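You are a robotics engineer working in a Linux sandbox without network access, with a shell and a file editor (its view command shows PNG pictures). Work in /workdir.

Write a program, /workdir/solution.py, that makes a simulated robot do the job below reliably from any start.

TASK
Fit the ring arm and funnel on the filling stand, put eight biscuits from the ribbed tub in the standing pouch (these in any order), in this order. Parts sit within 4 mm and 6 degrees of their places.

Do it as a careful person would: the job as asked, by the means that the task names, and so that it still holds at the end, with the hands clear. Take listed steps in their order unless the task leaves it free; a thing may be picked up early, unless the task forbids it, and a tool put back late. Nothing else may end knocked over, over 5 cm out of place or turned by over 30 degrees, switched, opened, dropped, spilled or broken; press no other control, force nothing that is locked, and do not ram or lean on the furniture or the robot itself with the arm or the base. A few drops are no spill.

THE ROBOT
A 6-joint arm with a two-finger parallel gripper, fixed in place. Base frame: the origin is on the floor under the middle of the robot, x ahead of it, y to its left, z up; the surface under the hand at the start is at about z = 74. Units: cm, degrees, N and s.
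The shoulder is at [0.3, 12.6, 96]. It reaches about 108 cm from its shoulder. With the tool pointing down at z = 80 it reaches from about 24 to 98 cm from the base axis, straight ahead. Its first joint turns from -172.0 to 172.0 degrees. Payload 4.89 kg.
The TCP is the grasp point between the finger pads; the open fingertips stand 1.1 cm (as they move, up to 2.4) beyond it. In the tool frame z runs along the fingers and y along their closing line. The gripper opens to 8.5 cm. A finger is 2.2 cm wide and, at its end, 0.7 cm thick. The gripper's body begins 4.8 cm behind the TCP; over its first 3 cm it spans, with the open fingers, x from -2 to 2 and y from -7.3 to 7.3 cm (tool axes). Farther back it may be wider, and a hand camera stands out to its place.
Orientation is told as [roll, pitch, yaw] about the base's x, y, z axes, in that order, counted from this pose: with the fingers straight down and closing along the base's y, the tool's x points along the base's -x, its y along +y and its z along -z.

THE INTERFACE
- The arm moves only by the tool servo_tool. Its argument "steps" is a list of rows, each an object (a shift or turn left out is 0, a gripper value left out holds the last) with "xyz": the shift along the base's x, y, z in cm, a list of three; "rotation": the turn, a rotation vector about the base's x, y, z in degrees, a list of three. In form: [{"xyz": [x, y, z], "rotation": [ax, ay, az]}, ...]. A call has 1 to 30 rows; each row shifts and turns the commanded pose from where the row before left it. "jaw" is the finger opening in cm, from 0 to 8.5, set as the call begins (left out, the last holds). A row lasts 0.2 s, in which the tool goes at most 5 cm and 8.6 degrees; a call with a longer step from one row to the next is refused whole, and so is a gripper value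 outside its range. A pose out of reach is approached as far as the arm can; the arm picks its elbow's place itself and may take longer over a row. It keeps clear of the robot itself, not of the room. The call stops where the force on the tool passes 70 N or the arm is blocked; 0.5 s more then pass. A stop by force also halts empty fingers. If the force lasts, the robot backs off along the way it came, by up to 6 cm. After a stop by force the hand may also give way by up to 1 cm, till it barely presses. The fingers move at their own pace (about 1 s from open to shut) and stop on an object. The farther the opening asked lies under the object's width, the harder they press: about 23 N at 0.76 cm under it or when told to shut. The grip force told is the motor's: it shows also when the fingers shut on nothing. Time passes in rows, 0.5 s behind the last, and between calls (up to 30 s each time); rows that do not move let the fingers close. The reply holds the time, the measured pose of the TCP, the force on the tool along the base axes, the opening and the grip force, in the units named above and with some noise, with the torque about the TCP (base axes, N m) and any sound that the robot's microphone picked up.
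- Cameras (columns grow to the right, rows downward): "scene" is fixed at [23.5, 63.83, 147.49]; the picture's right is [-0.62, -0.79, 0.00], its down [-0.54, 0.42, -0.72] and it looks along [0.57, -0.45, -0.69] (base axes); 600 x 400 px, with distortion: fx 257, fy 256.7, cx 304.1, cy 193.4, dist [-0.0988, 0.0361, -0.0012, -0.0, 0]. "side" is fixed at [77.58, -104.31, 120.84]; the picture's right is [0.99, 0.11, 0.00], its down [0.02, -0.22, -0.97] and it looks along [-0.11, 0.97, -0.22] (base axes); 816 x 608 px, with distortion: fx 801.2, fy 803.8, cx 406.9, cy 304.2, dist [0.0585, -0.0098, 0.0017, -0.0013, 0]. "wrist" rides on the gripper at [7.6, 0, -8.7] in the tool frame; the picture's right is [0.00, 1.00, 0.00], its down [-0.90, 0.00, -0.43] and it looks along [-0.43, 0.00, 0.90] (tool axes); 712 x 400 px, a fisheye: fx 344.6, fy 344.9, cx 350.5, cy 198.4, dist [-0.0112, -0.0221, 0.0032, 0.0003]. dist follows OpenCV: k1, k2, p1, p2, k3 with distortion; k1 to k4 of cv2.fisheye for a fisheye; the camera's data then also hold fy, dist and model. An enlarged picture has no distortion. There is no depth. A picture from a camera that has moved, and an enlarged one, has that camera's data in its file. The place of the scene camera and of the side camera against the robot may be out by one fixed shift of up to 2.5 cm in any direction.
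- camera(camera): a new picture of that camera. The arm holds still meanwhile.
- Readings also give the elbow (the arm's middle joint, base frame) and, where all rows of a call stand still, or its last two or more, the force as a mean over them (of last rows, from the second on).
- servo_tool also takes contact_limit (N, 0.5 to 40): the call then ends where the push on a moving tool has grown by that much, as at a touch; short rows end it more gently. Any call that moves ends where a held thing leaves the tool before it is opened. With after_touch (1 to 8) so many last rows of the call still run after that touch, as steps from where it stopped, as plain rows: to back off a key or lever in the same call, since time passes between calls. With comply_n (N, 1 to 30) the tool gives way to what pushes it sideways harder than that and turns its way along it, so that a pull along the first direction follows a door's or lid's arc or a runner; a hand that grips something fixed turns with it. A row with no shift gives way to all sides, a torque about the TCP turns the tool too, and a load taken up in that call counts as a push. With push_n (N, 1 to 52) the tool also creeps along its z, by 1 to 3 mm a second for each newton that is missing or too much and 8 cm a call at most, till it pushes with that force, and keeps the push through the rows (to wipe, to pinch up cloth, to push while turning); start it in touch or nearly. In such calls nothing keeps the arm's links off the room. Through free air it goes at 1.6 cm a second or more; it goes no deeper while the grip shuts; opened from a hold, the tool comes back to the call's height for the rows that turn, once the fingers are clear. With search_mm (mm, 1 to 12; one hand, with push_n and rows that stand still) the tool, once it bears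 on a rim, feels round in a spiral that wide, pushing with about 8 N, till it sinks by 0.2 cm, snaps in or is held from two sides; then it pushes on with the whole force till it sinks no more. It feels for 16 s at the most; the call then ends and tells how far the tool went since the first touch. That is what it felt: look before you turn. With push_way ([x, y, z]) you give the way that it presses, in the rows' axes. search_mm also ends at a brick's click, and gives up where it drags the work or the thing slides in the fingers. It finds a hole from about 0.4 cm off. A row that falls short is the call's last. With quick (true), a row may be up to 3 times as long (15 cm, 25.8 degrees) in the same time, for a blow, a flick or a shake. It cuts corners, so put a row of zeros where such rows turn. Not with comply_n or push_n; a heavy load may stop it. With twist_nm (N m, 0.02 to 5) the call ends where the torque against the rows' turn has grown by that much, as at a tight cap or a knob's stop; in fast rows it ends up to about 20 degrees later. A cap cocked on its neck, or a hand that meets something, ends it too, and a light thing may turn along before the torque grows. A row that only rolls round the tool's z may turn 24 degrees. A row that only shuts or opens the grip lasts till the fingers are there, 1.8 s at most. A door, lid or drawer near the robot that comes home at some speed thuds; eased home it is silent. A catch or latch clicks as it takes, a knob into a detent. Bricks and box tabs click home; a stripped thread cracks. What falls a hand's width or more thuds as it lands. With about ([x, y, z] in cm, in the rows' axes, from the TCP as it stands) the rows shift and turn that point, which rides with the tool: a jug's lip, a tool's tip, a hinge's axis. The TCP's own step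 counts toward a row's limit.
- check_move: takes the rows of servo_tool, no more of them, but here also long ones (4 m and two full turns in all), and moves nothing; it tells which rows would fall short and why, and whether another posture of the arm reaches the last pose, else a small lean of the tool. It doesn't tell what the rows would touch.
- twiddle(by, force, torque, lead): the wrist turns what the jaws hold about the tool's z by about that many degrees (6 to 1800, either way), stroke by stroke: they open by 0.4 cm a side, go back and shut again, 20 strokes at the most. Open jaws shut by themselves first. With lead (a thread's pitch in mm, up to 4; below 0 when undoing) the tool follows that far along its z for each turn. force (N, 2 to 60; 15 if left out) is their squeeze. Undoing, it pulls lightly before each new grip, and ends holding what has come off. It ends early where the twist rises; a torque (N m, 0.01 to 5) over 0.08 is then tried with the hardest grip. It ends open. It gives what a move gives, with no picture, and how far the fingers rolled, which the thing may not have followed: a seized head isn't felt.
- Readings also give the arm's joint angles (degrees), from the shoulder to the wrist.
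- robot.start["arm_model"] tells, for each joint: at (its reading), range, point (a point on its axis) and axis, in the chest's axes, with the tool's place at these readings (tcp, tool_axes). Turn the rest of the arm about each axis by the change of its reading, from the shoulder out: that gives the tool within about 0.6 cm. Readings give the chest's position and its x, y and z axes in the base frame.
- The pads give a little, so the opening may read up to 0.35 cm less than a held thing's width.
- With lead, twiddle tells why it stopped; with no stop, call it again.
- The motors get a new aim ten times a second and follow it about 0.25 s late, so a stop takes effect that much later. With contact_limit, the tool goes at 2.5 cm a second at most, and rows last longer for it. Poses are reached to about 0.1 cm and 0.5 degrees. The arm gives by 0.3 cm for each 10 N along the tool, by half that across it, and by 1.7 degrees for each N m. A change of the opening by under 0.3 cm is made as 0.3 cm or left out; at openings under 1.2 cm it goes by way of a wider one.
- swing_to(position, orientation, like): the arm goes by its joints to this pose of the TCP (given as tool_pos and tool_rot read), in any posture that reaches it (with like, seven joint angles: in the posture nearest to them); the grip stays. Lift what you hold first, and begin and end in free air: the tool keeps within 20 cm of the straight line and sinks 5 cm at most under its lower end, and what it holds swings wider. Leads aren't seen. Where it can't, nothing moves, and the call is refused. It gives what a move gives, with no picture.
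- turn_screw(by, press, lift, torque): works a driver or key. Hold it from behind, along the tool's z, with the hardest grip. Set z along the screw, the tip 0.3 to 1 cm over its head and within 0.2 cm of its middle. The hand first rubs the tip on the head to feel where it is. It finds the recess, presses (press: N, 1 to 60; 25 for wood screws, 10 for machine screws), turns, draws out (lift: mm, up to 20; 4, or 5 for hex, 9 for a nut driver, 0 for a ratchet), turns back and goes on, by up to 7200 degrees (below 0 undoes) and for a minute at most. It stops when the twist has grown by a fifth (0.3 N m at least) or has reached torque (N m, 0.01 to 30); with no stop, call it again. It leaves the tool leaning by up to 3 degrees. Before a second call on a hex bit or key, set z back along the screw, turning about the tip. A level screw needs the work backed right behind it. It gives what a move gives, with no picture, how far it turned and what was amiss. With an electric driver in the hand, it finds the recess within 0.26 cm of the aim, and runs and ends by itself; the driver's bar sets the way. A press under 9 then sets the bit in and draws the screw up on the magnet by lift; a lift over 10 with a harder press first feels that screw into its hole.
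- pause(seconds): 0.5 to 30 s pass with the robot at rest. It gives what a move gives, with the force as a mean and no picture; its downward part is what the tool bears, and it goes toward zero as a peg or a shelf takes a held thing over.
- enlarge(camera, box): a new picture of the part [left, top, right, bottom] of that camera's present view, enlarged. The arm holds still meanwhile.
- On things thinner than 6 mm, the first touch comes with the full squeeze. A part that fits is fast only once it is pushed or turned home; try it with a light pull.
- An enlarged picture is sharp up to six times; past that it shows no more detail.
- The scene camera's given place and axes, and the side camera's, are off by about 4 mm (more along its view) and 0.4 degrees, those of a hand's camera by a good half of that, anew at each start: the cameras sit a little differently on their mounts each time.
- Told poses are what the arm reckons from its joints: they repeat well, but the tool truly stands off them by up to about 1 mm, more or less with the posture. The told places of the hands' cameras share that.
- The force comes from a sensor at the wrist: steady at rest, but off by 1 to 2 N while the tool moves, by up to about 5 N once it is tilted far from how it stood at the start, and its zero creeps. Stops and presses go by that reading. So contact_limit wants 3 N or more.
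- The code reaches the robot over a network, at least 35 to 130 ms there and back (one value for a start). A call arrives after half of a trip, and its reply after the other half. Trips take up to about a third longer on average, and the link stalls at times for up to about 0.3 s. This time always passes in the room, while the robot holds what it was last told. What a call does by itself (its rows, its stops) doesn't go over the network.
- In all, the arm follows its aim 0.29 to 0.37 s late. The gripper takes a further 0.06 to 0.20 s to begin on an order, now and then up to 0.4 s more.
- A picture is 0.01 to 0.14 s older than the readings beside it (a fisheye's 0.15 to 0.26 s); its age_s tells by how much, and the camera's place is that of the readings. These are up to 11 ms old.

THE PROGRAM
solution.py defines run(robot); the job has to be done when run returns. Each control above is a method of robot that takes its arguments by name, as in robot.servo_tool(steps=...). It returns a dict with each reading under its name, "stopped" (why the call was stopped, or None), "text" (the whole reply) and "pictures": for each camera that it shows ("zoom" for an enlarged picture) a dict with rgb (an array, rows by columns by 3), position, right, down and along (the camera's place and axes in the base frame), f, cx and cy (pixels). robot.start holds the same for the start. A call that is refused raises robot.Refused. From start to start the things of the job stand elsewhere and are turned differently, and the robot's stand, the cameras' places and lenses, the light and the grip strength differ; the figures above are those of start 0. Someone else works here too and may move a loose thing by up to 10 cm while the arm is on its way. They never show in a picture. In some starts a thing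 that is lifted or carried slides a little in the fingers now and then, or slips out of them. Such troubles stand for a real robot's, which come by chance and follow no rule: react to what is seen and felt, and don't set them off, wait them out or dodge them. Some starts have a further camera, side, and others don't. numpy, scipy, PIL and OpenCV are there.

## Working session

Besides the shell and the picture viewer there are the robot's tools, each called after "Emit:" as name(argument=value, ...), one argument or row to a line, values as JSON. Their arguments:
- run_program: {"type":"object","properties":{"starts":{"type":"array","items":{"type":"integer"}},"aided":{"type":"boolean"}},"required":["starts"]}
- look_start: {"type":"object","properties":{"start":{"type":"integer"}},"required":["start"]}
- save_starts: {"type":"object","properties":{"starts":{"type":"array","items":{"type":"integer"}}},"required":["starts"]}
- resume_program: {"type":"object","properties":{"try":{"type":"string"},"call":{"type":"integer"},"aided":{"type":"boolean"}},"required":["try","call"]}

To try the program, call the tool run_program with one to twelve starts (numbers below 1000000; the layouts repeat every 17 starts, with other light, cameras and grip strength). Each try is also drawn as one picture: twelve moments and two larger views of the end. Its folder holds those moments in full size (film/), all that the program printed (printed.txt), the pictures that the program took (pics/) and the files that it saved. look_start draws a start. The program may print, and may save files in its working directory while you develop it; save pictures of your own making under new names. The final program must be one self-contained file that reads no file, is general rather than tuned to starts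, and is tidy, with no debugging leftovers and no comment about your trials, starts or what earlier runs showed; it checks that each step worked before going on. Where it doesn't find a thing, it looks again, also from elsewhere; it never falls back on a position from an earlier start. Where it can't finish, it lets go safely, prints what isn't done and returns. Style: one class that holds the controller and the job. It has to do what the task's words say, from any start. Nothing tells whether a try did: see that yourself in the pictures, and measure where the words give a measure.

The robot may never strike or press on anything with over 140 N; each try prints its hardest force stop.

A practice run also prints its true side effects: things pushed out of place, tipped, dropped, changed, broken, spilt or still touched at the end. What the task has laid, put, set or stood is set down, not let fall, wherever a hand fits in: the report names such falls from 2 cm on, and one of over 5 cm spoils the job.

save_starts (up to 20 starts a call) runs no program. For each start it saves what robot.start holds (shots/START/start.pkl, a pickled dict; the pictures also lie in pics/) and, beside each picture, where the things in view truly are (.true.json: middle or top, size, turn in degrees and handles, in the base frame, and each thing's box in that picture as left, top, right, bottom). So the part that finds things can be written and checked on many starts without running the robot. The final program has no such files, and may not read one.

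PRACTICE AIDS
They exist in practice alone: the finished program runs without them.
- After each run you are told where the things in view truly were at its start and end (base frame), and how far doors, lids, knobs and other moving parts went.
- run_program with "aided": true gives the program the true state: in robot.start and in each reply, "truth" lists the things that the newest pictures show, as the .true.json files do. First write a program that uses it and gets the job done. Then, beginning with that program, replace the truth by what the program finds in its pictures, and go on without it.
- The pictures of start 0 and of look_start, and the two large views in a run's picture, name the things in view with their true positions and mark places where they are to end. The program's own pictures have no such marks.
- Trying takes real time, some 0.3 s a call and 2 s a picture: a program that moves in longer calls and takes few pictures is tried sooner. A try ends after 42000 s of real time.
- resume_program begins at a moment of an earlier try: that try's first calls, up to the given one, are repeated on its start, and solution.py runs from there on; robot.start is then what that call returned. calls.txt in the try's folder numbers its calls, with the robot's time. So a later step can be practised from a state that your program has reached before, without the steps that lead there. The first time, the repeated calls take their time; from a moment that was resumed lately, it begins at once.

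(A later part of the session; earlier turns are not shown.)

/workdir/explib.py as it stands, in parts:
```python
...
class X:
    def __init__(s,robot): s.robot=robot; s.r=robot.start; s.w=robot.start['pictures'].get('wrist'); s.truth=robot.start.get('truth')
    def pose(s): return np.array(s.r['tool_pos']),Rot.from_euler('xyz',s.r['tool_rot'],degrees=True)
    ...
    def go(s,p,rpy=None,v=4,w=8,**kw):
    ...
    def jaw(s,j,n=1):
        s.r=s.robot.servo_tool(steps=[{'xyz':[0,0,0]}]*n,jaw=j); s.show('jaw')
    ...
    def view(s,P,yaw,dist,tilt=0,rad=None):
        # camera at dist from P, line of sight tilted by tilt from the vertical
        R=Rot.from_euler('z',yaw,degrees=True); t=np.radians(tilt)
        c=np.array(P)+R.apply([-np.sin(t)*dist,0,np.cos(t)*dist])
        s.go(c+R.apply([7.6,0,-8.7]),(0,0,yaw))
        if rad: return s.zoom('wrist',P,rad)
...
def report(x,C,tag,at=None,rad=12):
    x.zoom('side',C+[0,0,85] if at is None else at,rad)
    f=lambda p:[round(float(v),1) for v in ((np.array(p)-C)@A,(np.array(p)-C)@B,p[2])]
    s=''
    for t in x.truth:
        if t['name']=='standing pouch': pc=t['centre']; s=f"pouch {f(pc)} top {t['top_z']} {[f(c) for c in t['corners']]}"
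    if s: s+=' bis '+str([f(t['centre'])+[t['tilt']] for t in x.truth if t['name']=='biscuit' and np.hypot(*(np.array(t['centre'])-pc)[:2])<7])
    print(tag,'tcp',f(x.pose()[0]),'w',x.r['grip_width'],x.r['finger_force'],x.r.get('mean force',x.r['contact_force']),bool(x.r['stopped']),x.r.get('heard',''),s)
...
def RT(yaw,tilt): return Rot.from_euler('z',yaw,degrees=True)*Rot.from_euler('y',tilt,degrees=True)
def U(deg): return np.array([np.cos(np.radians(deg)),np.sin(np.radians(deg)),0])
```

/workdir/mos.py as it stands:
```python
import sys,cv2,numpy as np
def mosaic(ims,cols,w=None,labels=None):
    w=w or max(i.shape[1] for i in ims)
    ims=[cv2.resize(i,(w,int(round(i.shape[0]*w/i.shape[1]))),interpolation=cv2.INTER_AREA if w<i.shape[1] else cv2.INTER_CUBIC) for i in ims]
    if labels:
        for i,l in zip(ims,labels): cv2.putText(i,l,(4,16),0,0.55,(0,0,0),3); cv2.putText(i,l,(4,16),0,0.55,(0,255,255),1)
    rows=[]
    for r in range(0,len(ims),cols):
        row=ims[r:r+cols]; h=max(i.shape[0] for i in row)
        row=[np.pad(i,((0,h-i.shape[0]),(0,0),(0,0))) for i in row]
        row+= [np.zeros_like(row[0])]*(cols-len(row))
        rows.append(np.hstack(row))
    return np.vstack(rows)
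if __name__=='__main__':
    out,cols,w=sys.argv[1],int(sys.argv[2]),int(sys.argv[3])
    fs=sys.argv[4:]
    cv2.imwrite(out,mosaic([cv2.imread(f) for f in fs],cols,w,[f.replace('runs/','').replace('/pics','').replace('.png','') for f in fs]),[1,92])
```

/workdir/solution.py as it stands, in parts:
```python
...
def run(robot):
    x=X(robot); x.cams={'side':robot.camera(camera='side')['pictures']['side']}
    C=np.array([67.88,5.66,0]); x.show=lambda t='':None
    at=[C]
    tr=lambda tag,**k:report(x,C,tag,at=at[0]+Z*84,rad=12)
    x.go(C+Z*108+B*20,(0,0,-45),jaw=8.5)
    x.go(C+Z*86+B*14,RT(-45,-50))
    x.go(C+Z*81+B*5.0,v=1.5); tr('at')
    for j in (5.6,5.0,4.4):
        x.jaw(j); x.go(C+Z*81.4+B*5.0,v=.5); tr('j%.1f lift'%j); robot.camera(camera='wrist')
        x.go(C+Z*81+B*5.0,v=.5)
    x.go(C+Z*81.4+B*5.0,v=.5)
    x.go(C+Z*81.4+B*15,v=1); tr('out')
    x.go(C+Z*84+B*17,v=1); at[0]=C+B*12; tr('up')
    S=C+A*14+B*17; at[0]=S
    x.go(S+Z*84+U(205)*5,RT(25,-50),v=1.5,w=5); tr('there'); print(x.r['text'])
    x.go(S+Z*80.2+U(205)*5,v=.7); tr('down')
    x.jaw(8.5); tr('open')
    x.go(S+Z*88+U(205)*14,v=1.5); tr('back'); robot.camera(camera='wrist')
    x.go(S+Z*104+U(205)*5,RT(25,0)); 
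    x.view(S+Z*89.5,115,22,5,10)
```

View /workdir/v/m.jpg

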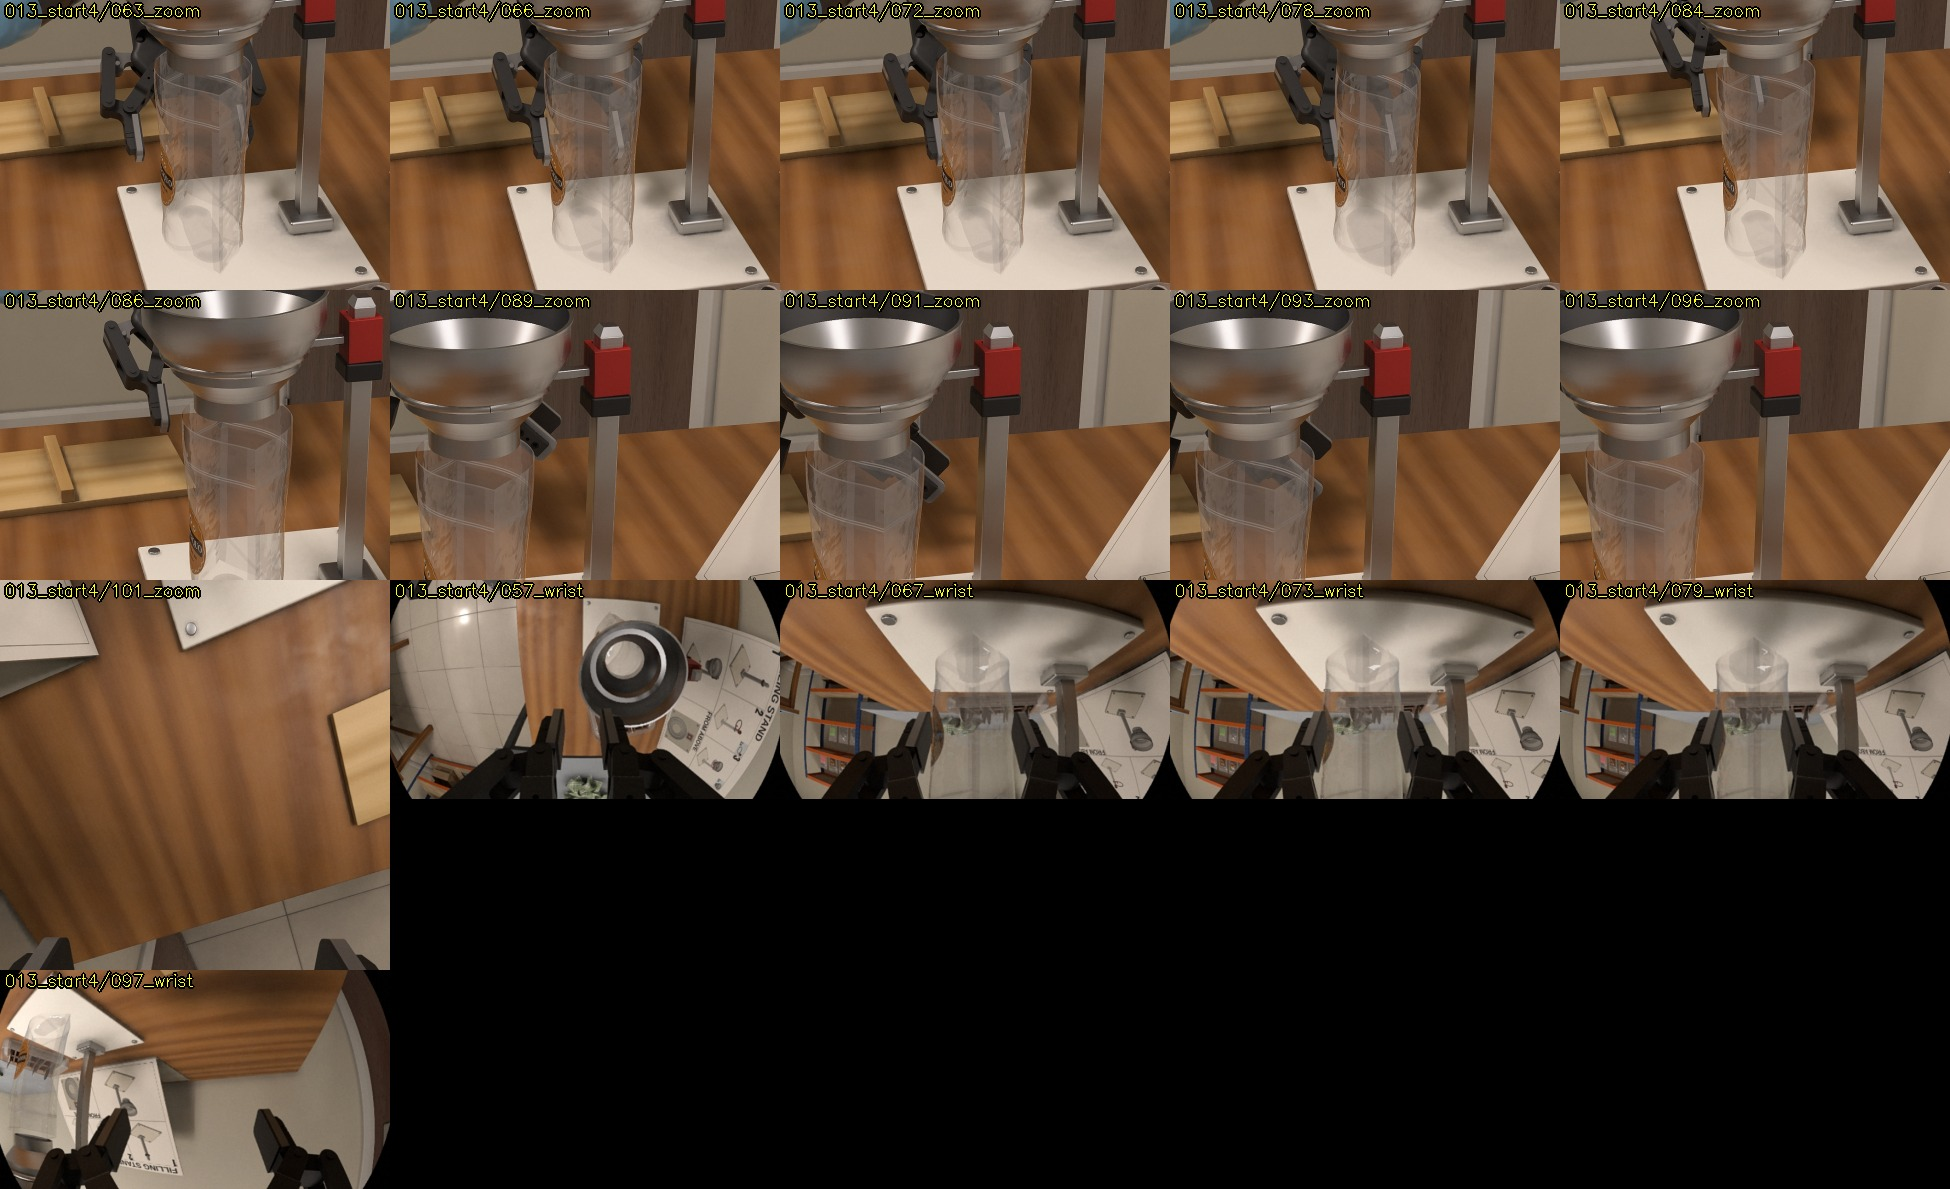

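```bash
cd /workdir; cat explib.py > solution.py; cat >> solution.py <<'E'
def run(robot):
    x=X(robot); x.cams={'side':robot.camera(camera='side')['pictures']['side']}
    C=np.array([67.88,5.66,0]); x.show=lambda t='':None
    at=[C]
    tr=lambda tag,**k:report(x,C,tag,at=at[0]+Z*84,rad=12)
    x.go(C+Z*108+B*20,(0,0,-45),jaw=8.5)
    o=3.1
    x.go(C+Z*86+B*14,RT(-45,-60))
    x.go(C+Z*83+B*8,v=2); x.go(C+Z*83+B*o,v=1.5); tr('at'); print(x.r['joint angles'])
    for j in (5.4,):
        x.jaw(j); x.go(C+Z*83.3+B*o,v=.5); tr('j%.1f lift'%j); robot.camera(camera='wrist')
    x.go(C+Z*83.3+B*15,v=1); tr('out'); print(x.r['joint angles'])
    x.go(C+Z*86+B*17,v=1); at[0]=C+B*12; tr('up')
    S=C+A*14+B*17; at[0]=S
    x.go(S+Z*86+U(205)*o,RT(25,-60),v=1.5,w=5); tr('there'); print(x.r['joint angles'])
    x.go(S+Z*82.2+U(205)*o,v=.7); tr('down')
    x.jaw(8.5); tr('open')
    x.go(S+Z*85+U(205)*9,v=1.5); x.go(S+Z*92+U(205)*12,RT(25,-40)); tr('back'); robot.camera(camera='wrist')
    x.go(S+Z*104+U(205)*5,RT(25,0)); 
    x.view(S+Z*89.5,115,22,15,10)
E
```

```text
(no output)
```

Emit:
resume_program(
  try="004_start4",
  call=46,
  aided=true,
)

```text
start 4: the program ran to its end; ended at 92 s after 27 calls; force stops 0; side effects: none; picture: runs/014_start4/film.png
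truly, at the start (base frame, cm): ring arm middle [47.7, 16.5, 76.0], turned 146.0 degrees; wide funnel middle [68.0, 34.4, 78.3], turned 128.0 degrees; biscuit middle [88.0, -8.9, 76.3], turned -31.0 degrees; standing pouch middle [67.9, 5.7, 82.0]; biscuit middle [90.2, -5.5, 76.3], turned -31.0 degrees; biscuit middle [82.5, -5.5, 76.4], turned -31.0 degrees; biscuit middle [83.9, -1.6, 76.3], turned -42.0 degrees; biscuit middle [85.2, -11.9, 76.3], turned -42.0 degrees; biscuit middle [80.2, -8.7, 76.3], turned -31.0 degrees; biscuit middle [86.8, 1.3, 76.4], turned -31.0 degrees; biscuit middle [91.7, -1.8, 76.3], turned -42.0 degrees
truly, at the end (base frame, cm): ring arm middle [69.7, 7.5, 95.2], turned -45.0 degrees; wide funnel middle [68.0, 5.6, 95.2], turned 128.0 degrees; biscuit middle [88.0, -8.9, 76.3], turned -31.0 degrees; standing pouch middle [66.1, 7.4, 82.0]; biscuit middle [90.2, -5.5, 76.3], turned -31.0 degrees; biscuit middle [82.5, -5.5, 76.4], turned -31.0 degrees; biscuit middle [83.9, -1.6, 76.3], turned -42.0 degrees; biscuit middle [85.2, -11.9, 76.3], turned -42.0 degrees; biscuit middle [80.2, -8.7, 76.3], turned -31.0 degrees; biscuit middle [86.8, 1.3, 76.4], turned -31.0 degrees; biscuit middle [91.7, -1.8, 76.3], turned -42.0 degrees; ring rest middle [44.3, 16.9, 75.0], turned -42.0 degrees; light switch rocker middle [69.6, 62.5, 124.3], turned to 7.0 degrees (shut -7.0, open 7.0); leaflet middle [98.3, 16.4, 87.3], turned -46.0 degrees
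truly, parts that move: light switch rocker turns from -7 (shut) to 7 (open) degrees: 7 at the start, 7 to 7 on the way, 7 at the end
at tcp [0.1, 3.1, 83.0] w 8.52 0.0 [1.0, -1.5, 0.8] False  pouch [0.0, 0.0, 82.0] top 90.3 [[-3.9, 0.0, 90.3], [-0.0, -6.0, 74.8], [3.9, 0.0, 90.3], [-0.0, 6.0, 74.8]] bis []
[11.4, 45.4, 0.0, 118.3, 207.2, 136.1, 37.1]
j5.4 lift tcp [0.0, 3.1, 83.2] w 5.44 0.1 [1.4, -1.8, 0.3] False  pouch [0.0, 0.0, 82.1] top 90.5 [[-0.8, 5.4, 83.3], [-0.8, -5.4, 83.3], [1.0, -5.4, 90.4], [1.0, 5.3, 90.4]] bis []
out tcp [-0.0, 14.9, 83.4] w 5.44 0.1 [1.6, -1.8, 0.7] False  pouch [-0.0, 2.5, 82.0] top 90.3 [[-4.0, 2.5, 90.3], [-0.0, -3.5, 74.8], [3.9, 2.6, 90.3], [-0.1, 8.5, 74.8]] bis []
[24.1, 40.7, 0.0, 124.9, 197.2, 144.0, 52.8]
up tcp [0.0, 17.0, 86.0] w 5.44 0.0 [1.2, -1.6, 0.7] False  pouch [-0.0, 2.5, 82.0] top 90.3 [[-4.0, 2.5, 90.3], [-0.0, -3.5, 74.8], [3.9, 2.6, 90.3], [-0.1, 8.5, 74.8]] bis []
there tcp [11.0, 18.1, 86.0] w 5.44 0.1 [0.7, -1.8, 2.1] False  pouch [-0.0, 2.5, 82.0] top 90.3 [[-4.0, 2.5, 90.3], [-0.0, -3.5, 74.8], [3.9, 2.6, 90.3], [-0.1, 8.5, 74.8]] bis []
[6.0, 40.9, 0.0, 129.7, 229.4, 73.6, -9.6]
down tcp [11.1, 18.1, 82.1] w 5.44 0.2 [1.0, -1.9, 1.8] False  pouch [-0.0, 2.5, 82.0] top 90.3 [[-4.0, 2.5, 90.3], [-0.0, -3.5, 74.8], [3.9, 2.6, 90.3], [-0.1, 8.5, 74.8]] bis []
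open tcp [11.1, 18.1, 82.1] w 8.52 0.1 [0.95, -2.06, 1.92] False  pouch [-0.0, 2.5, 82.0] top 90.3 [[-4.0, 2.5, 90.3], [-0.0, -3.5, 74.8], [3.9, 2.6, 90.3], [-0.1, 8.5, 74.8]] bis []
back tcp [2.8, 21.2, 92.0] w 8.52 0.0 [1.1, -1.4, 0.4] False  pouch [-0.0, 2.5, 82.0] top 90.3 [[-4.0, 2.5, 90.3], [-0.0, -3.5, 74.8], [3.9, 2.6, 90.3], [-0.1, 8.5, 74.8]] bis []
```

```bash
cd /workdir; python3 mos.py v/m.jpg 4 390 runs/014_start4/pics/*zoom.png runs/014_start4/pics/*wrist.png; tail -3 runs/014_start4/calls.txt
```

```text
71 88.7 s servo_tool
72 91.8 s servo_tool
73 91.9 s enlarge
```

View /workdir/v/m.jpg

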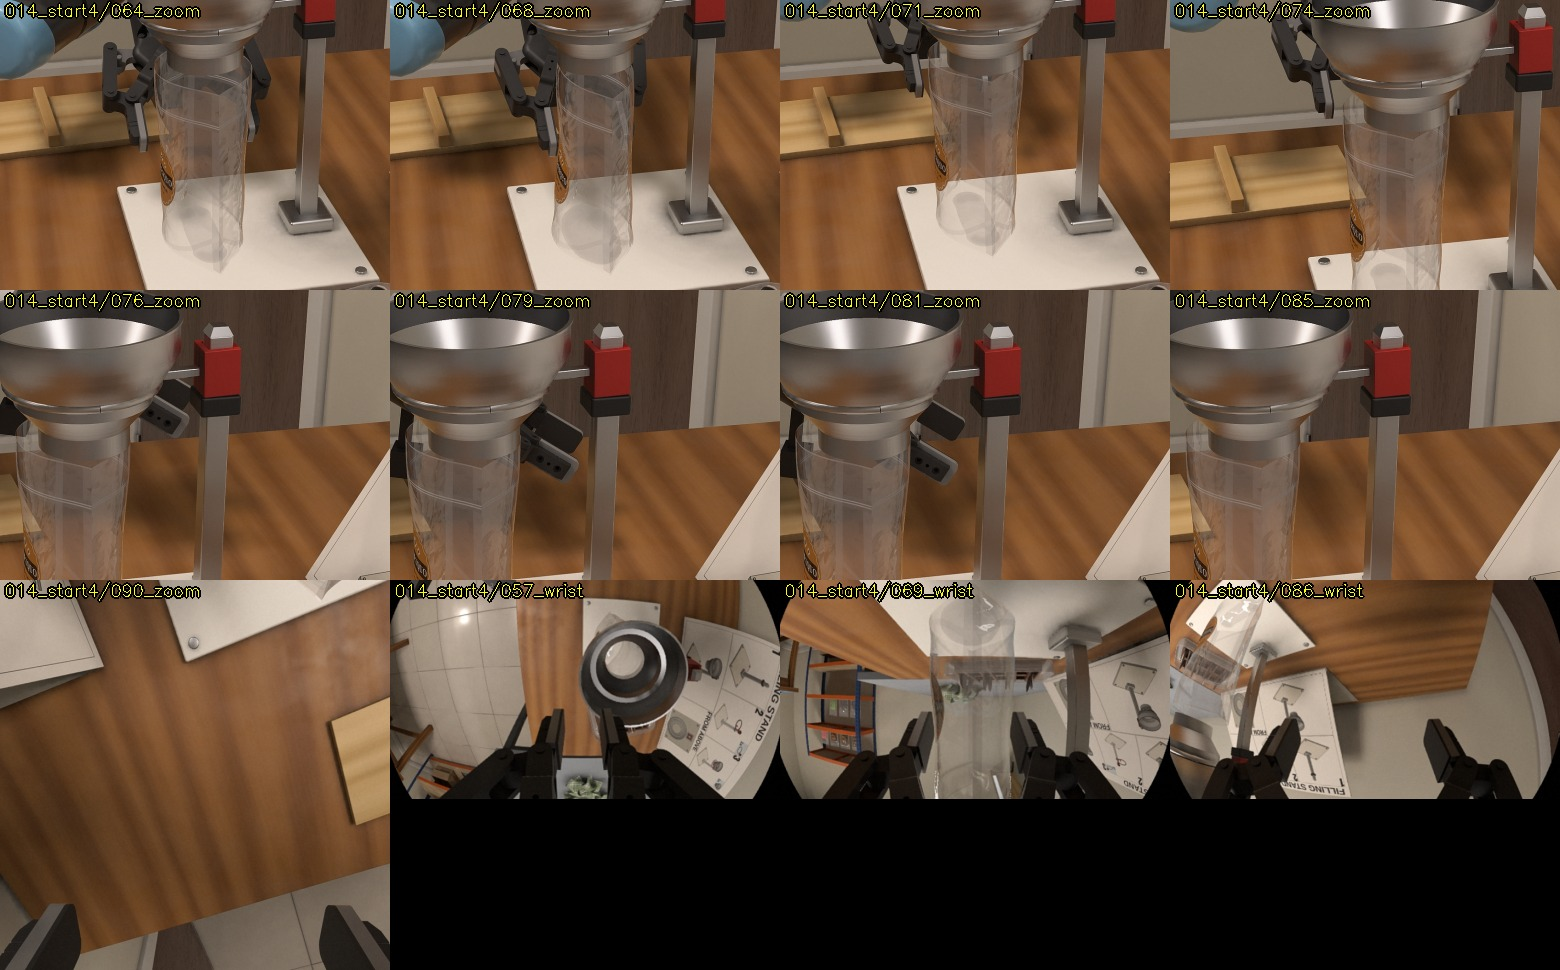

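```bash
cd /workdir; cat explib.py > solution.py; cat >> solution.py <<'E'
def run(robot):
    x=X(robot); x.cams={'side':robot.camera(camera='side')['pictures']['side']}
    C=np.array([67.88,5.66,0]); x.show=lambda t='':None
    at=[C]
    tr=lambda tag,**k:report(x,C,tag,at=at[0]+Z*84,rad=12)
    x.go(C+Z*108+B*20,(0,0,-45),jaw=8.5)
    o=3.1
    x.go(C+Z*86+B*14,RT(-45,-60))
    x.go(C+Z*82+B*8,v=2); x.go(C+Z*82+B*o,v=1.5)
    x.jaw(4.6); tr('shut')
    x.go(C+Z*81.9+B*7,v=1); tr('out1')
    x.go(C+Z*81.9+B*13,v=1); tr('out2')
    x.go(C+Z*85+B*17,v=1); at[0]=C+B*12; tr('up')
    S=C+A*14+B*17; at[0]=S
    x.go(S+Z*85+U(205)*o,RT(25,-60),v=1.5,w=5); tr('there'); print(x.r['joint angles'])
    x.go(S+Z*81.2+U(205)*o,v=.7); tr('down')
    x.jaw(8.5); tr('open')
    x.go(S+Z*85+U(205)*9,v=1.5); x.go(S+Z*92+U(205)*12,RT(25,-40)); tr('back'); robot.camera(camera='wrist')
    x.go(S+Z*104+U(205)*5,RT(25,0)); 
    x.view(S+Z*89.5,115,22,15,10)
E
```

```text
(no output)
```

Emit:
resume_program(
  try="004_start4",
  call=46,
  aided=true,
)

```text
start 4: the program ran to its end; ended at 92 s after 26 calls; force stops 0; side effects: fill pouch was pushed out of place; picture: runs/015_start4/film.png
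truly, at the start (base frame, cm): ring arm middle [47.7, 16.5, 76.0], turned 146.0 degrees; wide funnel middle [68.0, 34.4, 78.3], turned 128.0 degrees; biscuit middle [88.0, -8.9, 76.3], turned -31.0 degrees; standing pouch middle [67.9, 5.7, 82.0]; biscuit middle [90.2, -5.5, 76.3], turned -31.0 degrees; biscuit middle [82.5, -5.5, 76.4], turned -31.0 degrees; biscuit middle [83.9, -1.6, 76.3], turned -42.0 degrees; biscuit middle [85.2, -11.9, 76.3], turned -42.0 degrees; biscuit middle [80.2, -8.7, 76.3], turned -31.0 degrees; biscuit middle [86.8, 1.3, 76.4], turned -31.0 degrees; biscuit middle [91.7, -1.8, 76.3], turned -42.0 degrees
truly, at the end (base frame, cm): ring arm middle [69.7, 7.5, 95.2], turned -45.0 degrees; wide funnel middle [68.0, 5.6, 95.2], turned 128.0 degrees; biscuit middle [88.0, -8.9, 76.3], turned -31.0 degrees; standing pouch middle [61.1, 15.3, 81.8]; biscuit middle [90.2, -5.5, 76.3], turned -31.0 degrees; biscuit middle [82.5, -5.5, 76.4], turned -31.0 degrees; biscuit middle [83.9, -1.6, 76.3], turned -42.0 degrees; biscuit middle [85.2, -11.9, 76.3], turned -42.0 degrees; biscuit middle [80.2, -8.7, 76.3], turned -31.0 degrees; biscuit middle [86.8, 1.3, 76.4], turned -31.0 degrees; biscuit middle [91.7, -1.8, 76.3], turned -42.0 degrees; ring rest middle [44.3, 16.9, 75.0], turned -42.0 degrees; light switch rocker middle [69.6, 62.5, 124.3], turned to 7.0 degrees (shut -7.0, open 7.0); leaflet middle [98.3, 16.4, 87.3], turned -46.0 degrees
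truly, parts that move: light switch rocker turns from -7 (shut) to 7 (open) degrees: 7 at the start, 7 to 7 on the way, 7 at the end
shut tcp [0.1, 3.1, 81.9] w 4.64 0.1 [1.0, -1.61, 0.66] False  pouch [0.0, -0.1, 82.2] top 90.5 [[-0.9, 5.3, 81.9], [-0.7, -5.6, 90.4], [1.0, -5.6, 90.4], [0.1, 6.2, 90.3]] bis []
out1 tcp [-0.0, 7.0, 82.0] w 4.64 0.2 [1.6, -1.8, 0.9] False  pouch [0.1, 3.6, 82.2] top 90.6 [[-0.8, 9.1, 81.9], [0.1, -2.6, 83.3], [1.2, -2.0, 90.3], [0.3, 10.0, 90.3]] bis []
out2 tcp [-0.0, 13.0, 81.9] w 4.64 0.0 [1.2, -1.7, 0.4] False  pouch [-0.0, 9.4, 82.0] top 90.5 [[-0.9, 15.6, 89.7], [-0.1, 3.0, 75.0], [0.8, 3.8, 75.0], [-0.0, 16.3, 89.7]] bis []
up tcp [-0.0, 17.0, 85.0] w 4.64 0.1 [1.5, -2.1, 0.1] False  pouch [-0.0, 10.3, 82.0] top 90.9 [[-3.8, 11.2, 88.8], [-0.1, 3.4, 75.6], [3.7, 11.2, 88.8], [0.0, 16.8, 89.5]] bis []
there tcp [11.1, 18.0, 85.0] w 4.64 0.0 [0.8, -1.9, 2.1] False  pouch [2.7, 11.0, 82.2] top 90.7 [[-3.2, 10.1, 83.3], [5.6, 8.0, 90.3], [8.7, 12.5, 74.9], [1.0, 14.3, 78.0]] bis []
[5.8, 42.4, 0.0, 129.2, 230.2, 73.4, -9.8]
down tcp [11.1, 18.0, 81.1] w 4.64 0.2 [1.3, -1.7, 1.7] False  pouch [2.7, 10.8, 82.1] top 90.6 [[-3.2, 9.9, 83.3], [4.4, 7.5, 88.9], [8.6, 12.1, 74.9], [1.0, 14.1, 77.9]] bis []
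open tcp [11.1, 18.0, 81.1] w 8.52 0.1 [1.3, -1.78, 1.68] False  pouch [2.2, 9.9, 82.1] top 90.4 [[-3.8, 9.5, 74.8], [3.6, 6.3, 90.3], [8.2, 10.4, 74.8], [0.6, 13.6, 89.0]] bis []
back tcp [2.7, 21.1, 92.0] w 8.52 0.0 [0.5, -1.2, 0.6] False  pouch [2.0, 11.6, 81.8] top 90.7 [[-4.1, 9.8, 74.8], [2.0, 6.9, 75.4], [8.0, 10.2, 74.7], [1.9, 17.3, 88.9]] bis []
```

```bash
cd /workdir; python3 mos.py v/m.jpg 4 390 runs/015_start4/pics/*zoom.png runs/015_start4/pics/*wrist.png; tail -3 runs/015_start4/calls.txt
```

```text
70 88.4 s servo_tool
71 91.5 s servo_tool
72 91.6 s enlarge
```

View /workdir/v/m.jpg

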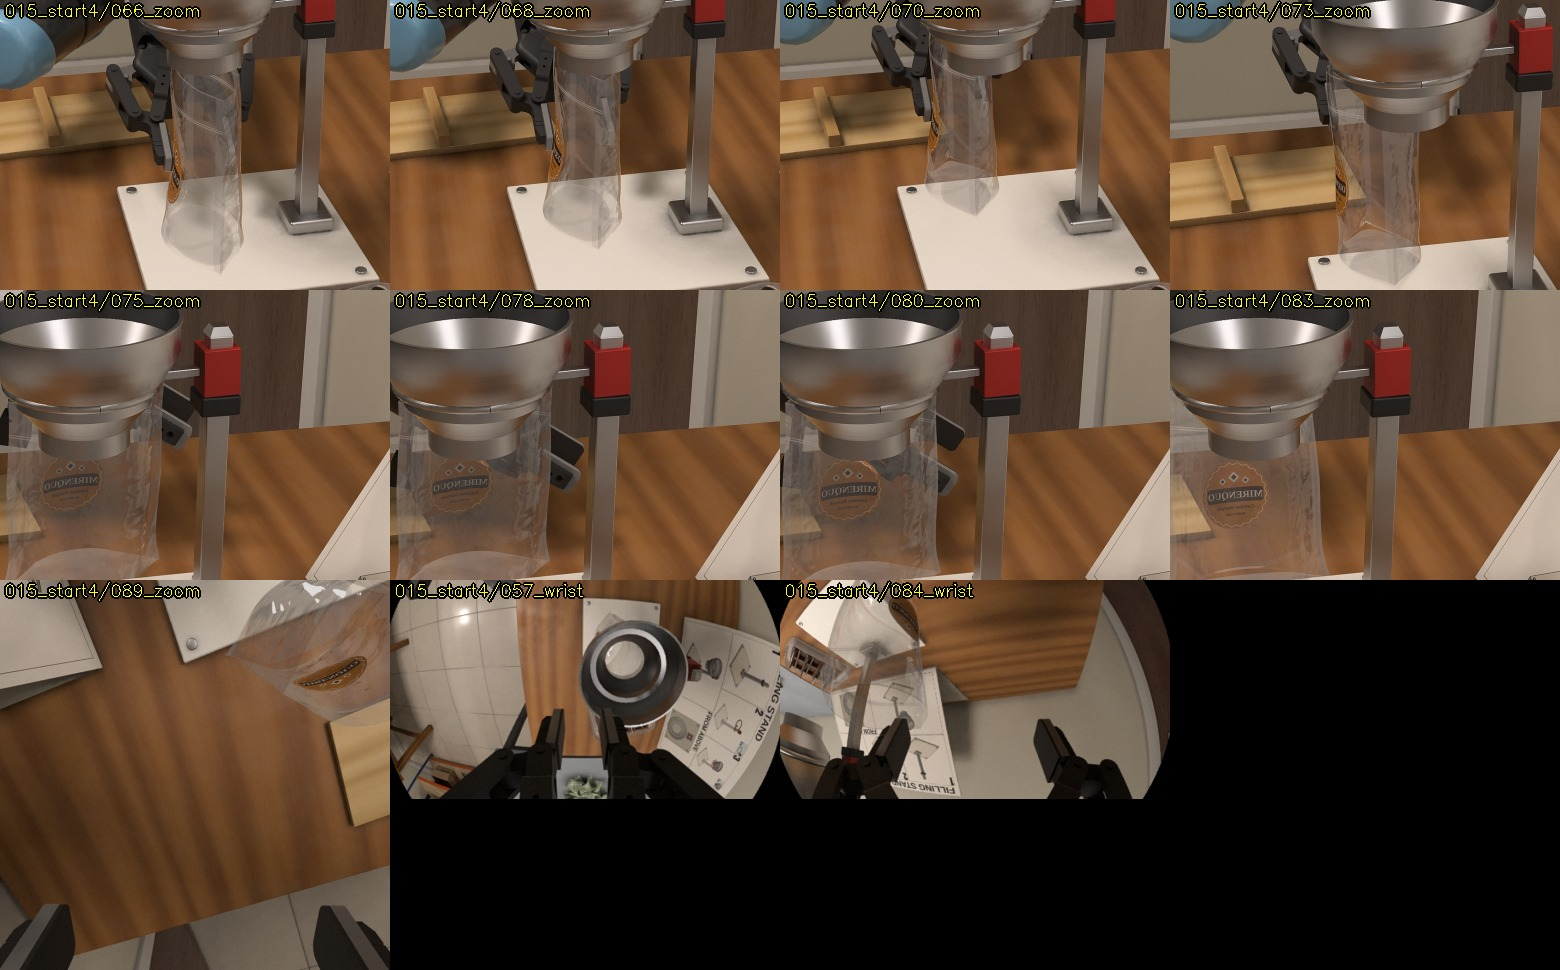

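```bash
cd /workdir; cat explib.py > solution.py; cat >> solution.py <<'E'
def run(robot):
    x=X(robot); x.cams={'side':robot.camera(camera='side')['pictures']['side']}
    C=np.array([67.88,5.66,0]); x.show=lambda t='':None
    at=[C]
    tr=lambda tag,**k:report(x,C,tag,at=at[0]+Z*84,rad=12)
    x.go(C+Z*108+B*20,(0,0,-45),jaw=8.5)
    o=3.1
    x.go(C+Z*86+B*14,RT(-45,-60))
    x.go(C+Z*82+B*8,v=2); x.go(C+Z*82+B*o,v=1.5)
    x.jaw(3.6); tr('shut')
    x.go(C+Z*81.8+B*10,v=1); tr('out1')
    x.go(C+Z*81.8+B*15+A*3,v=1); tr('out2')
    x.go(C+Z*84+B*20+A*6,v=1); at[0]=C+B*12; tr('up')
    S=C+A*14+B*17; at[0]=S
    x.go(S+Z*84+U(205)*o,RT(25,-60),v=1.5,w=5); tr('there'); print(x.r['joint angles'])
    x.go(S+Z*81.2+U(205)*o,v=.7); tr('down')
    x.jaw(8.5); tr('open')
    x.go(S+Z*85+U(205)*9,v=1.5); x.go(S+Z*92+U(205)*12,RT(25,-40)); tr('back'); robot.camera(camera='wrist')
    x.go(S+Z*104+U(205)*5,RT(25,0)); 
    x.view(S+Z*89.5,115,22,15,10)
E
```

```text
(no output)
```

Emit:
resume_program(
  try="004_start4",
  call=46,
  aided=true,
)

```text
start 4: the program ran to its end; ended at 92 s after 26 calls; force stops 0; side effects: fill pouch was pushed out of place; picture: runs/016_start4/film.png
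truly, at the start (base frame, cm): ring arm middle [47.7, 16.5, 76.0], turned 146.0 degrees; wide funnel middle [68.0, 34.4, 78.3], turned 128.0 degrees; biscuit middle [88.0, -8.9, 76.3], turned -31.0 degrees; standing pouch middle [67.9, 5.7, 82.0]; biscuit middle [90.2, -5.5, 76.3], turned -31.0 degrees; biscuit middle [82.5, -5.5, 76.4], turned -31.0 degrees; biscuit middle [83.9, -1.6, 76.3], turned -42.0 degrees; biscuit middle [85.2, -11.9, 76.3], turned -42.0 degrees; biscuit middle [80.2, -8.7, 76.3], turned -31.0 degrees; biscuit middle [86.8, 1.3, 76.4], turned -31.0 degrees; biscuit middle [91.7, -1.8, 76.3], turned -42.0 degrees
truly, at the end (base frame, cm): ring arm middle [69.7, 7.5, 95.2], turned -45.0 degrees; wide funnel middle [68.0, 5.6, 95.2], turned 128.0 degrees; biscuit middle [88.0, -8.9, 76.3], turned -31.0 degrees; standing pouch middle [63.5, 17.6, 81.8]; biscuit middle [90.2, -5.5, 76.3], turned -31.0 degrees; biscuit middle [82.5, -5.5, 76.4], turned -31.0 degrees; biscuit middle [83.9, -1.6, 76.3], turned -42.0 degrees; biscuit middle [85.2, -11.9, 76.3], turned -42.0 degrees; biscuit middle [80.2, -8.7, 76.3], turned -31.0 degrees; biscuit middle [86.8, 1.3, 76.4], turned -31.0 degrees; biscuit middle [91.7, -1.8, 76.3], turned -42.0 degrees; ring rest middle [44.3, 16.9, 75.0], turned -42.0 degrees; light switch rocker middle [69.6, 62.5, 124.3], turned to 7.0 degrees (shut -7.0, open 7.0); leaflet middle [98.3, 16.4, 87.3], turned -46.0 degrees
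truly, parts that move: light switch rocker turns from -7 (shut) to 7 (open) degrees: 7 at the start, 7 to 7 on the way, 7 at the end
shut tcp [0.1, 3.1, 81.9] w 3.6 0.0 [1.01, -1.62, 0.66] False  pouch [0.3, -0.2, 82.2] top 90.5 [[-0.9, 5.5, 80.5], [-0.6, -5.6, 83.3], [1.4, -5.7, 90.3], [1.5, 5.4, 90.2]] bis []
out1 tcp [-0.0, 9.9, 81.8] w 3.6 0.2 [1.8, -2.1, 1.0] False  pouch [0.2, 6.1, 82.0] top 90.4 [[-0.7, 11.8, 81.7], [-0.9, 0.9, 74.9], [1.2, 0.7, 90.3], [1.5, 11.8, 90.0]] bis []
out2 tcp [3.0, 15.0, 81.8] w 3.6 0.0 [1.5, -2.1, 0.7] False  pouch [2.9, 10.7, 81.8] top 90.5 [[2.2, 4.2, 75.0], [4.1, 5.6, 74.9], [3.7, 17.7, 89.5], [2.8, 16.9, 89.5]] bis []
up tcp [5.9, 20.0, 84.0] w 3.6 0.1 [1.4, -2.2, 0.7] False  pouch [4.4, 12.7, 81.8] top 90.5 [[2.2, 16.9, 89.7], [1.9, 6.5, 75.1], [6.9, 9.7, 77.6], [6.5, 18.5, 89.5]] bis []
there tcp [11.1, 18.2, 84.0] w 3.6 0.0 [0.9, -2.0, 1.9] False  pouch [6.3, 11.0, 82.1] top 90.5 [[0.3, 11.0, 74.8], [2.9, 8.0, 90.3], [12.4, 11.0, 83.2], [9.7, 13.4, 77.7]] bis []
[5.9, 44.2, 0.0, 129.0, 231.8, 73.5, -9.8]
down tcp [11.1, 18.0, 81.2] w 3.6 0.2 [1.3, -1.8, 1.9] False  pouch [6.3, 11.0, 82.1] top 90.5 [[0.3, 11.0, 74.8], [2.9, 8.0, 90.3], [12.5, 11.0, 83.2], [9.7, 13.4, 77.7]] bis []
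open tcp [11.1, 18.0, 81.2] w 8.52 0.1 [1.26, -1.94, 2.08] False  pouch [5.8, 9.3, 82.2] top 90.7 [[-0.2, 9.1, 75.0], [1.8, 6.3, 90.3], [11.4, 8.4, 90.2], [9.9, 12.0, 75.0]] bis []
back tcp [2.7, 21.1, 92.1] w 8.52 0.0 [1.4, -1.0, 0.9] False  pouch [5.3, 11.5, 81.8] top 90.7 [[-0.6, 8.9, 75.0], [5.8, 6.9, 75.5], [10.9, 14.4, 89.5], [4.8, 16.9, 89.0]] bis []
```

```bash
cd /workdir; python3 mos.py v/m.jpg 4 390 runs/016_start4/pics/*zoom.png runs/016_start4/pics/*wrist.png; tail -3 runs/016_start4/calls.txt
```

```text
70 88.6 s servo_tool
71 91.7 s servo_tool
72 91.8 s enlarge
```

View /workdir/v/m.jpg

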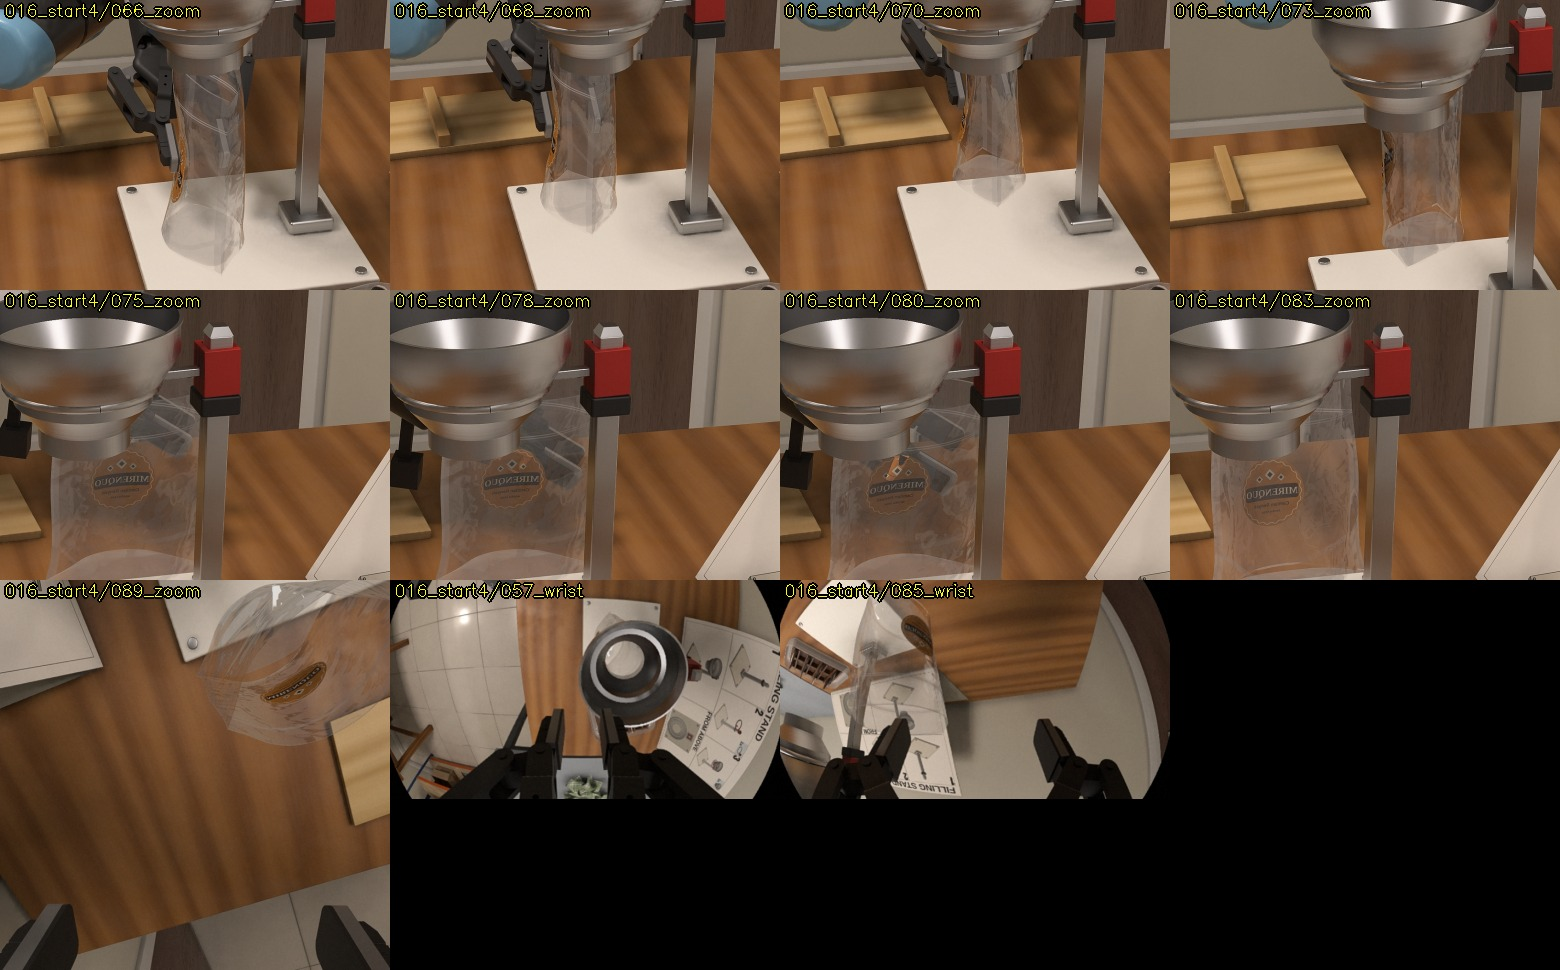

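```bash
cd /workdir; cat explib.py > solution.py; cat >> solution.py <<'E'
def run(robot):
    x=X(robot); x.cams=robot.start['pictures']
    C=np.array([67.88,5.66,0]); x.show=lambda t='':None
    at=[C]
    tr=lambda tag,**k:report(x,C,tag,at=at[0]+Z*84,rad=12)
    def carry(P,z0,y0,Q,z1,y1):
        at[0]=P
        g0=P+U(y0-90)*3.9; g1=Q+U(y1-90)*3.9
        x.go(g0+Z*106,(0,0,y0),jaw=3.5); x.go(g0+Z*(z0+16.2),v=2); x.jaw(0); tr('shut')
        x.go(g0+Z*(z0+19),v=1); tr('lift'); robot.camera(camera='wrist')
        return g1
    def put(Q,g1,z1,y1):
        at[0]=Q
        x.go(g1+Z*(z1+19.5),(0,0,y1),v=1.5,w=5); tr('there')
        x.go(g1+Z*(z1+16.2),v=.7); tr('down'); x.jaw(3); x.go(g1+Z*106,v=2); tr('free')
    P1=C-A*13
    g=carry(C,74.8,-45,P1,74,-45); put(P1,g,74,-45)
    x.view(P1+Z*89.5,0,22,15,10)
    top=np.array([44.097,11.217,78.85]); R=Rot.from_euler('xyz',[.87,6.8,56],degrees=True)
    up=R.apply([0,0,1]); G=R*Rot.from_euler('z',180,degrees=True)
    x.go(top+up*25,G,jaw=4.5); x.go(top+up*4,G)
    x.go(top+up*0.3,G,v=1,contact_limit=8)
    x.jaw(0)
    x.go(top+[0,0,6],G,v=1.5); x.go(top+[0,0,27],(0,0,-124))
    x.go([55,11,106],(0,0,-40)); x.go([74.4,12.22,106],(0,0,45)); x.go([74.4,12.22,103.5],(0,0,45))
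    x.go([74.4,12.22,97],(0,0,45),v=.4,contact_limit=8)
    x.jaw(4.5); x.go([74.4,12.22,108],(0,0,45))
    F=np.array([68.0,34.4,82.6]); d=np.array([-.7071,-.7071,0])*6.3
    x.go(F+d+[0,0,22],(0,0,-45),jaw=3); x.go(F+d+[0,0,5],(0,0,-45)); x.go(F+d+[0,0,.8],(0,0,-45),v=1,contact_limit=8)
    x.jaw(0); x.go(F+d+[0,0,5],(0,0,-45),v=1); x.go(F+d+[0,0,27],(0,0,-45))
    x.go(C+d+[0,0,109.6],(0,0,-45))
    x.go(C+d+[0,0,104],(0,0,-45),v=1); x.go(C+d+[0,0,98],(0,0,-45),v=.4,contact_limit=5)
    x.jaw(2.5); x.go(C+d+[0,0,110],(0,0,-45))
    S=C+A*14+B*17
    g=carry(P1,74,-45,S,74,25)
    x.go(C-A*17+B*17+Z*95,v=1.5); x.go(C+A*3+B*18+Z*95,v=1.5)
    put(S,g,74,25)
    x.view(S+Z*89.5,115,22,15,10)
    b=[85.2,-11.9]
    x.go(S+Z*108,(0,0,60)); x.go([*b,108],(0,0,-32),jaw=2.2); x.go([*b,84],(0,0,-32)); x.go([*b,79.9],(0,0,-32),v=1,contact_limit=6)
    x.jaw(0); x.go([*b,85],(0,0,-32),v=1.5); x.go([*b,109],(0,0,-32)); x.go(S+Z*109,(0,0,115)); x.go(S+Z*98,(0,0,115)); robot.camera(camera='wrist'); tr('ready')
E
```

```text
(no output)
```

Emit:
run_program(
  starts=[4],
  aided=true,
)

```text
start 4: the program ran to its end; ended at 113 s after 68 calls; force stops 0; side effects: fill pouch was pushed out of place; fill biscuit is still touched; picture: runs/017_start4/film.png
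truly, at the start (base frame, cm): ring arm middle [47.7, 16.5, 76.0], turned 146.0 degrees; wide funnel middle [68.0, 34.4, 78.3], turned 128.0 degrees; biscuit middle [88.0, -8.9, 76.3], turned -31.0 degrees; standing pouch middle [67.9, 5.7, 82.0]; biscuit middle [90.2, -5.5, 76.3], turned -31.0 degrees; biscuit middle [82.5, -5.5, 76.4], turned -31.0 degrees; biscuit middle [83.9, -1.6, 76.3], turned -42.0 degrees; biscuit middle [85.2, -11.9, 76.3], turned -42.0 degrees; biscuit middle [80.2, -8.7, 76.3], turned -31.0 degrees; biscuit middle [86.8, 1.3, 76.4], turned -31.0 degrees; biscuit middle [91.7, -1.8, 76.3], turned -42.0 degrees
truly, at the end (base frame, cm): ring arm middle [69.7, 7.5, 95.2], turned -45.0 degrees; wide funnel middle [68.0, 5.6, 95.2], turned 124.0 degrees; biscuit middle [65.6, 27.5, 94.5], turned 111.0 degrees; standing pouch middle [66.1, 26.9, 81.2]; biscuit middle [90.1, -5.5, 76.3], turned -31.0 degrees; biscuit middle [82.5, -5.5, 76.4], turned -31.0 degrees; biscuit middle [83.9, -1.6, 76.3], turned -42.0 degrees; biscuit middle [80.2, -8.7, 76.3], turned -31.0 degrees; biscuit middle [86.8, 1.3, 76.4], turned -31.0 degrees; biscuit middle [91.7, -1.8, 76.3], turned -42.0 degrees; biscuit middle [88.0, -8.9, 76.3], turned -31.0 degrees; ring rest middle [44.3, 16.9, 75.0], turned -42.0 degrees; leaflet middle [98.3, 16.4, 87.3], turned -46.0 degrees; light switch rocker middle [69.6, 62.5, 124.3], turned to 7.0 degrees (shut -7.0, open 7.0)
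truly, parts that move: light switch rocker turns from -7 (shut) to 7 (open) degrees: 7 at the start, 7 to 7 on the way, 7 at the end
shut tcp [-3.9, -0.0, 91.0] w 0.15 31.6 [0.07, -0.35, -0.11] False  pouch [-0.1, 0.0, 82.0] top 90.3 [[-3.8, 1.2, 88.9], [-0.2, -6.0, 74.8], [3.8, -0.1, 90.3], [-0.1, 6.0, 74.8]] bis []
lift tcp [-3.9, 0.0, 93.8] w 0.15 31.7 [0.3, -0.2, -0.7] False  pouch [-0.2, 0.0, 84.7] top 93.2 [[-3.9, -1.1, 91.8], [-0.7, -5.9, 77.5], [4.4, 0.0, 92.7], [-0.7, 6.0, 77.5]] bis []
there tcp [-16.9, -0.0, 93.5] w 0.15 32.0 [0.5, 0.3, 0.0] False  pouch [-13.3, 0.1, 84.4] top 92.9 [[-17.0, -0.1, 80.2], [-13.7, -6.1, 77.3], [-8.7, 0.1, 92.4], [-13.8, 6.0, 77.2]] bis []
down tcp [-16.9, -0.0, 90.2] w 0.15 31.8 [-0.1, -0.2, 0.4] False  pouch [-13.7, 0.0, 81.3] top 89.6 [[-16.8, 2.3, 88.1], [-13.5, -6.0, 74.0], [-10.3, -1.1, 88.2], [-13.7, 6.0, 74.0]] bis []
free tcp [-16.9, 0.1, 105.9] w 3.04 0.0 [-0.2, -0.3, -0.1] False  pouch [-13.5, 0.0, 81.2] top 89.5 [[-17.5, 0.0, 89.5], [-13.5, -6.0, 74.0], [-9.6, 0.1, 89.5], [-13.6, 6.0, 74.0]] bis []
shut tcp [-16.9, -0.1, 90.2] w 0.15 31.9 [0.27, 0.0, 0.46] False  pouch [-13.5, 0.1, 81.3] top 89.6 [[-16.9, -1.2, 86.8], [-13.5, -6.0, 74.1], [-9.6, 0.1, 88.1], [-13.6, 6.0, 74.0]] bis []
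lift tcp [-16.9, 0.1, 93.0] w 0.15 31.8 [0.4, 0.0, -0.1] False  pouch [-13.5, -0.4, 83.9] top 92.4 [[-17.1, 0.1, 79.8], [-14.7, -6.3, 76.7], [-9.0, -1.0, 91.9], [-13.3, 5.7, 76.8]] bis []
there tcp [12.7, 13.4, 93.6] w 0.15 31.4 [-0.4, -0.7, -0.1] False  pouch [13.9, 16.7, 84.5] top 93.0 [[8.1, 18.3, 77.3], [12.6, 13.2, 80.3], [19.4, 14.2, 77.3], [15.5, 21.3, 92.4]] bis []
down tcp [12.6, 13.3, 90.2] w 0.15 31.9 [0.2, -0.4, 0.1] False  pouch [13.8, 16.3, 81.3] top 89.6 [[8.2, 18.4, 74.0], [12.6, 13.2, 76.9], [19.3, 14.1, 74.0], [15.2, 19.7, 88.2]] bis []
free tcp [12.7, 13.4, 106.0] w 3.04 0.1 [-0.2, -0.1, -0.6] False  pouch [13.8, 16.3, 81.2] top 89.5 [[8.2, 18.4, 74.0], [12.3, 12.6, 89.5], [19.3, 14.1, 74.0], [15.2, 19.9, 89.5]] bis []
ready tcp [14.0, 17.0, 98.1] w 0.44 28.5 [-0.2, -0.3, -0.3] False  pouch [13.8, 16.3, 81.2] top 89.5 [[8.2, 18.4, 74.0], [12.3, 12.6, 89.5], [19.3, 14.1, 74.0], [15.2, 19.9, 89.5]] bis [[13.8, 17.1, 94.5, 100]]
```

```bash
cd /workdir; python3 mos.py v/m.jpg 5 390 runs/017_start4/pics/*zoom.png runs/017_start4/pics/*wrist.png; tail -5 runs/017_start4/calls.txt
```

```text
64 107.4 s servo_tool
65 111.9 s servo_tool
66 113.3 s servo_tool
67 113.3 s camera
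68 113.4 s enlarge
```

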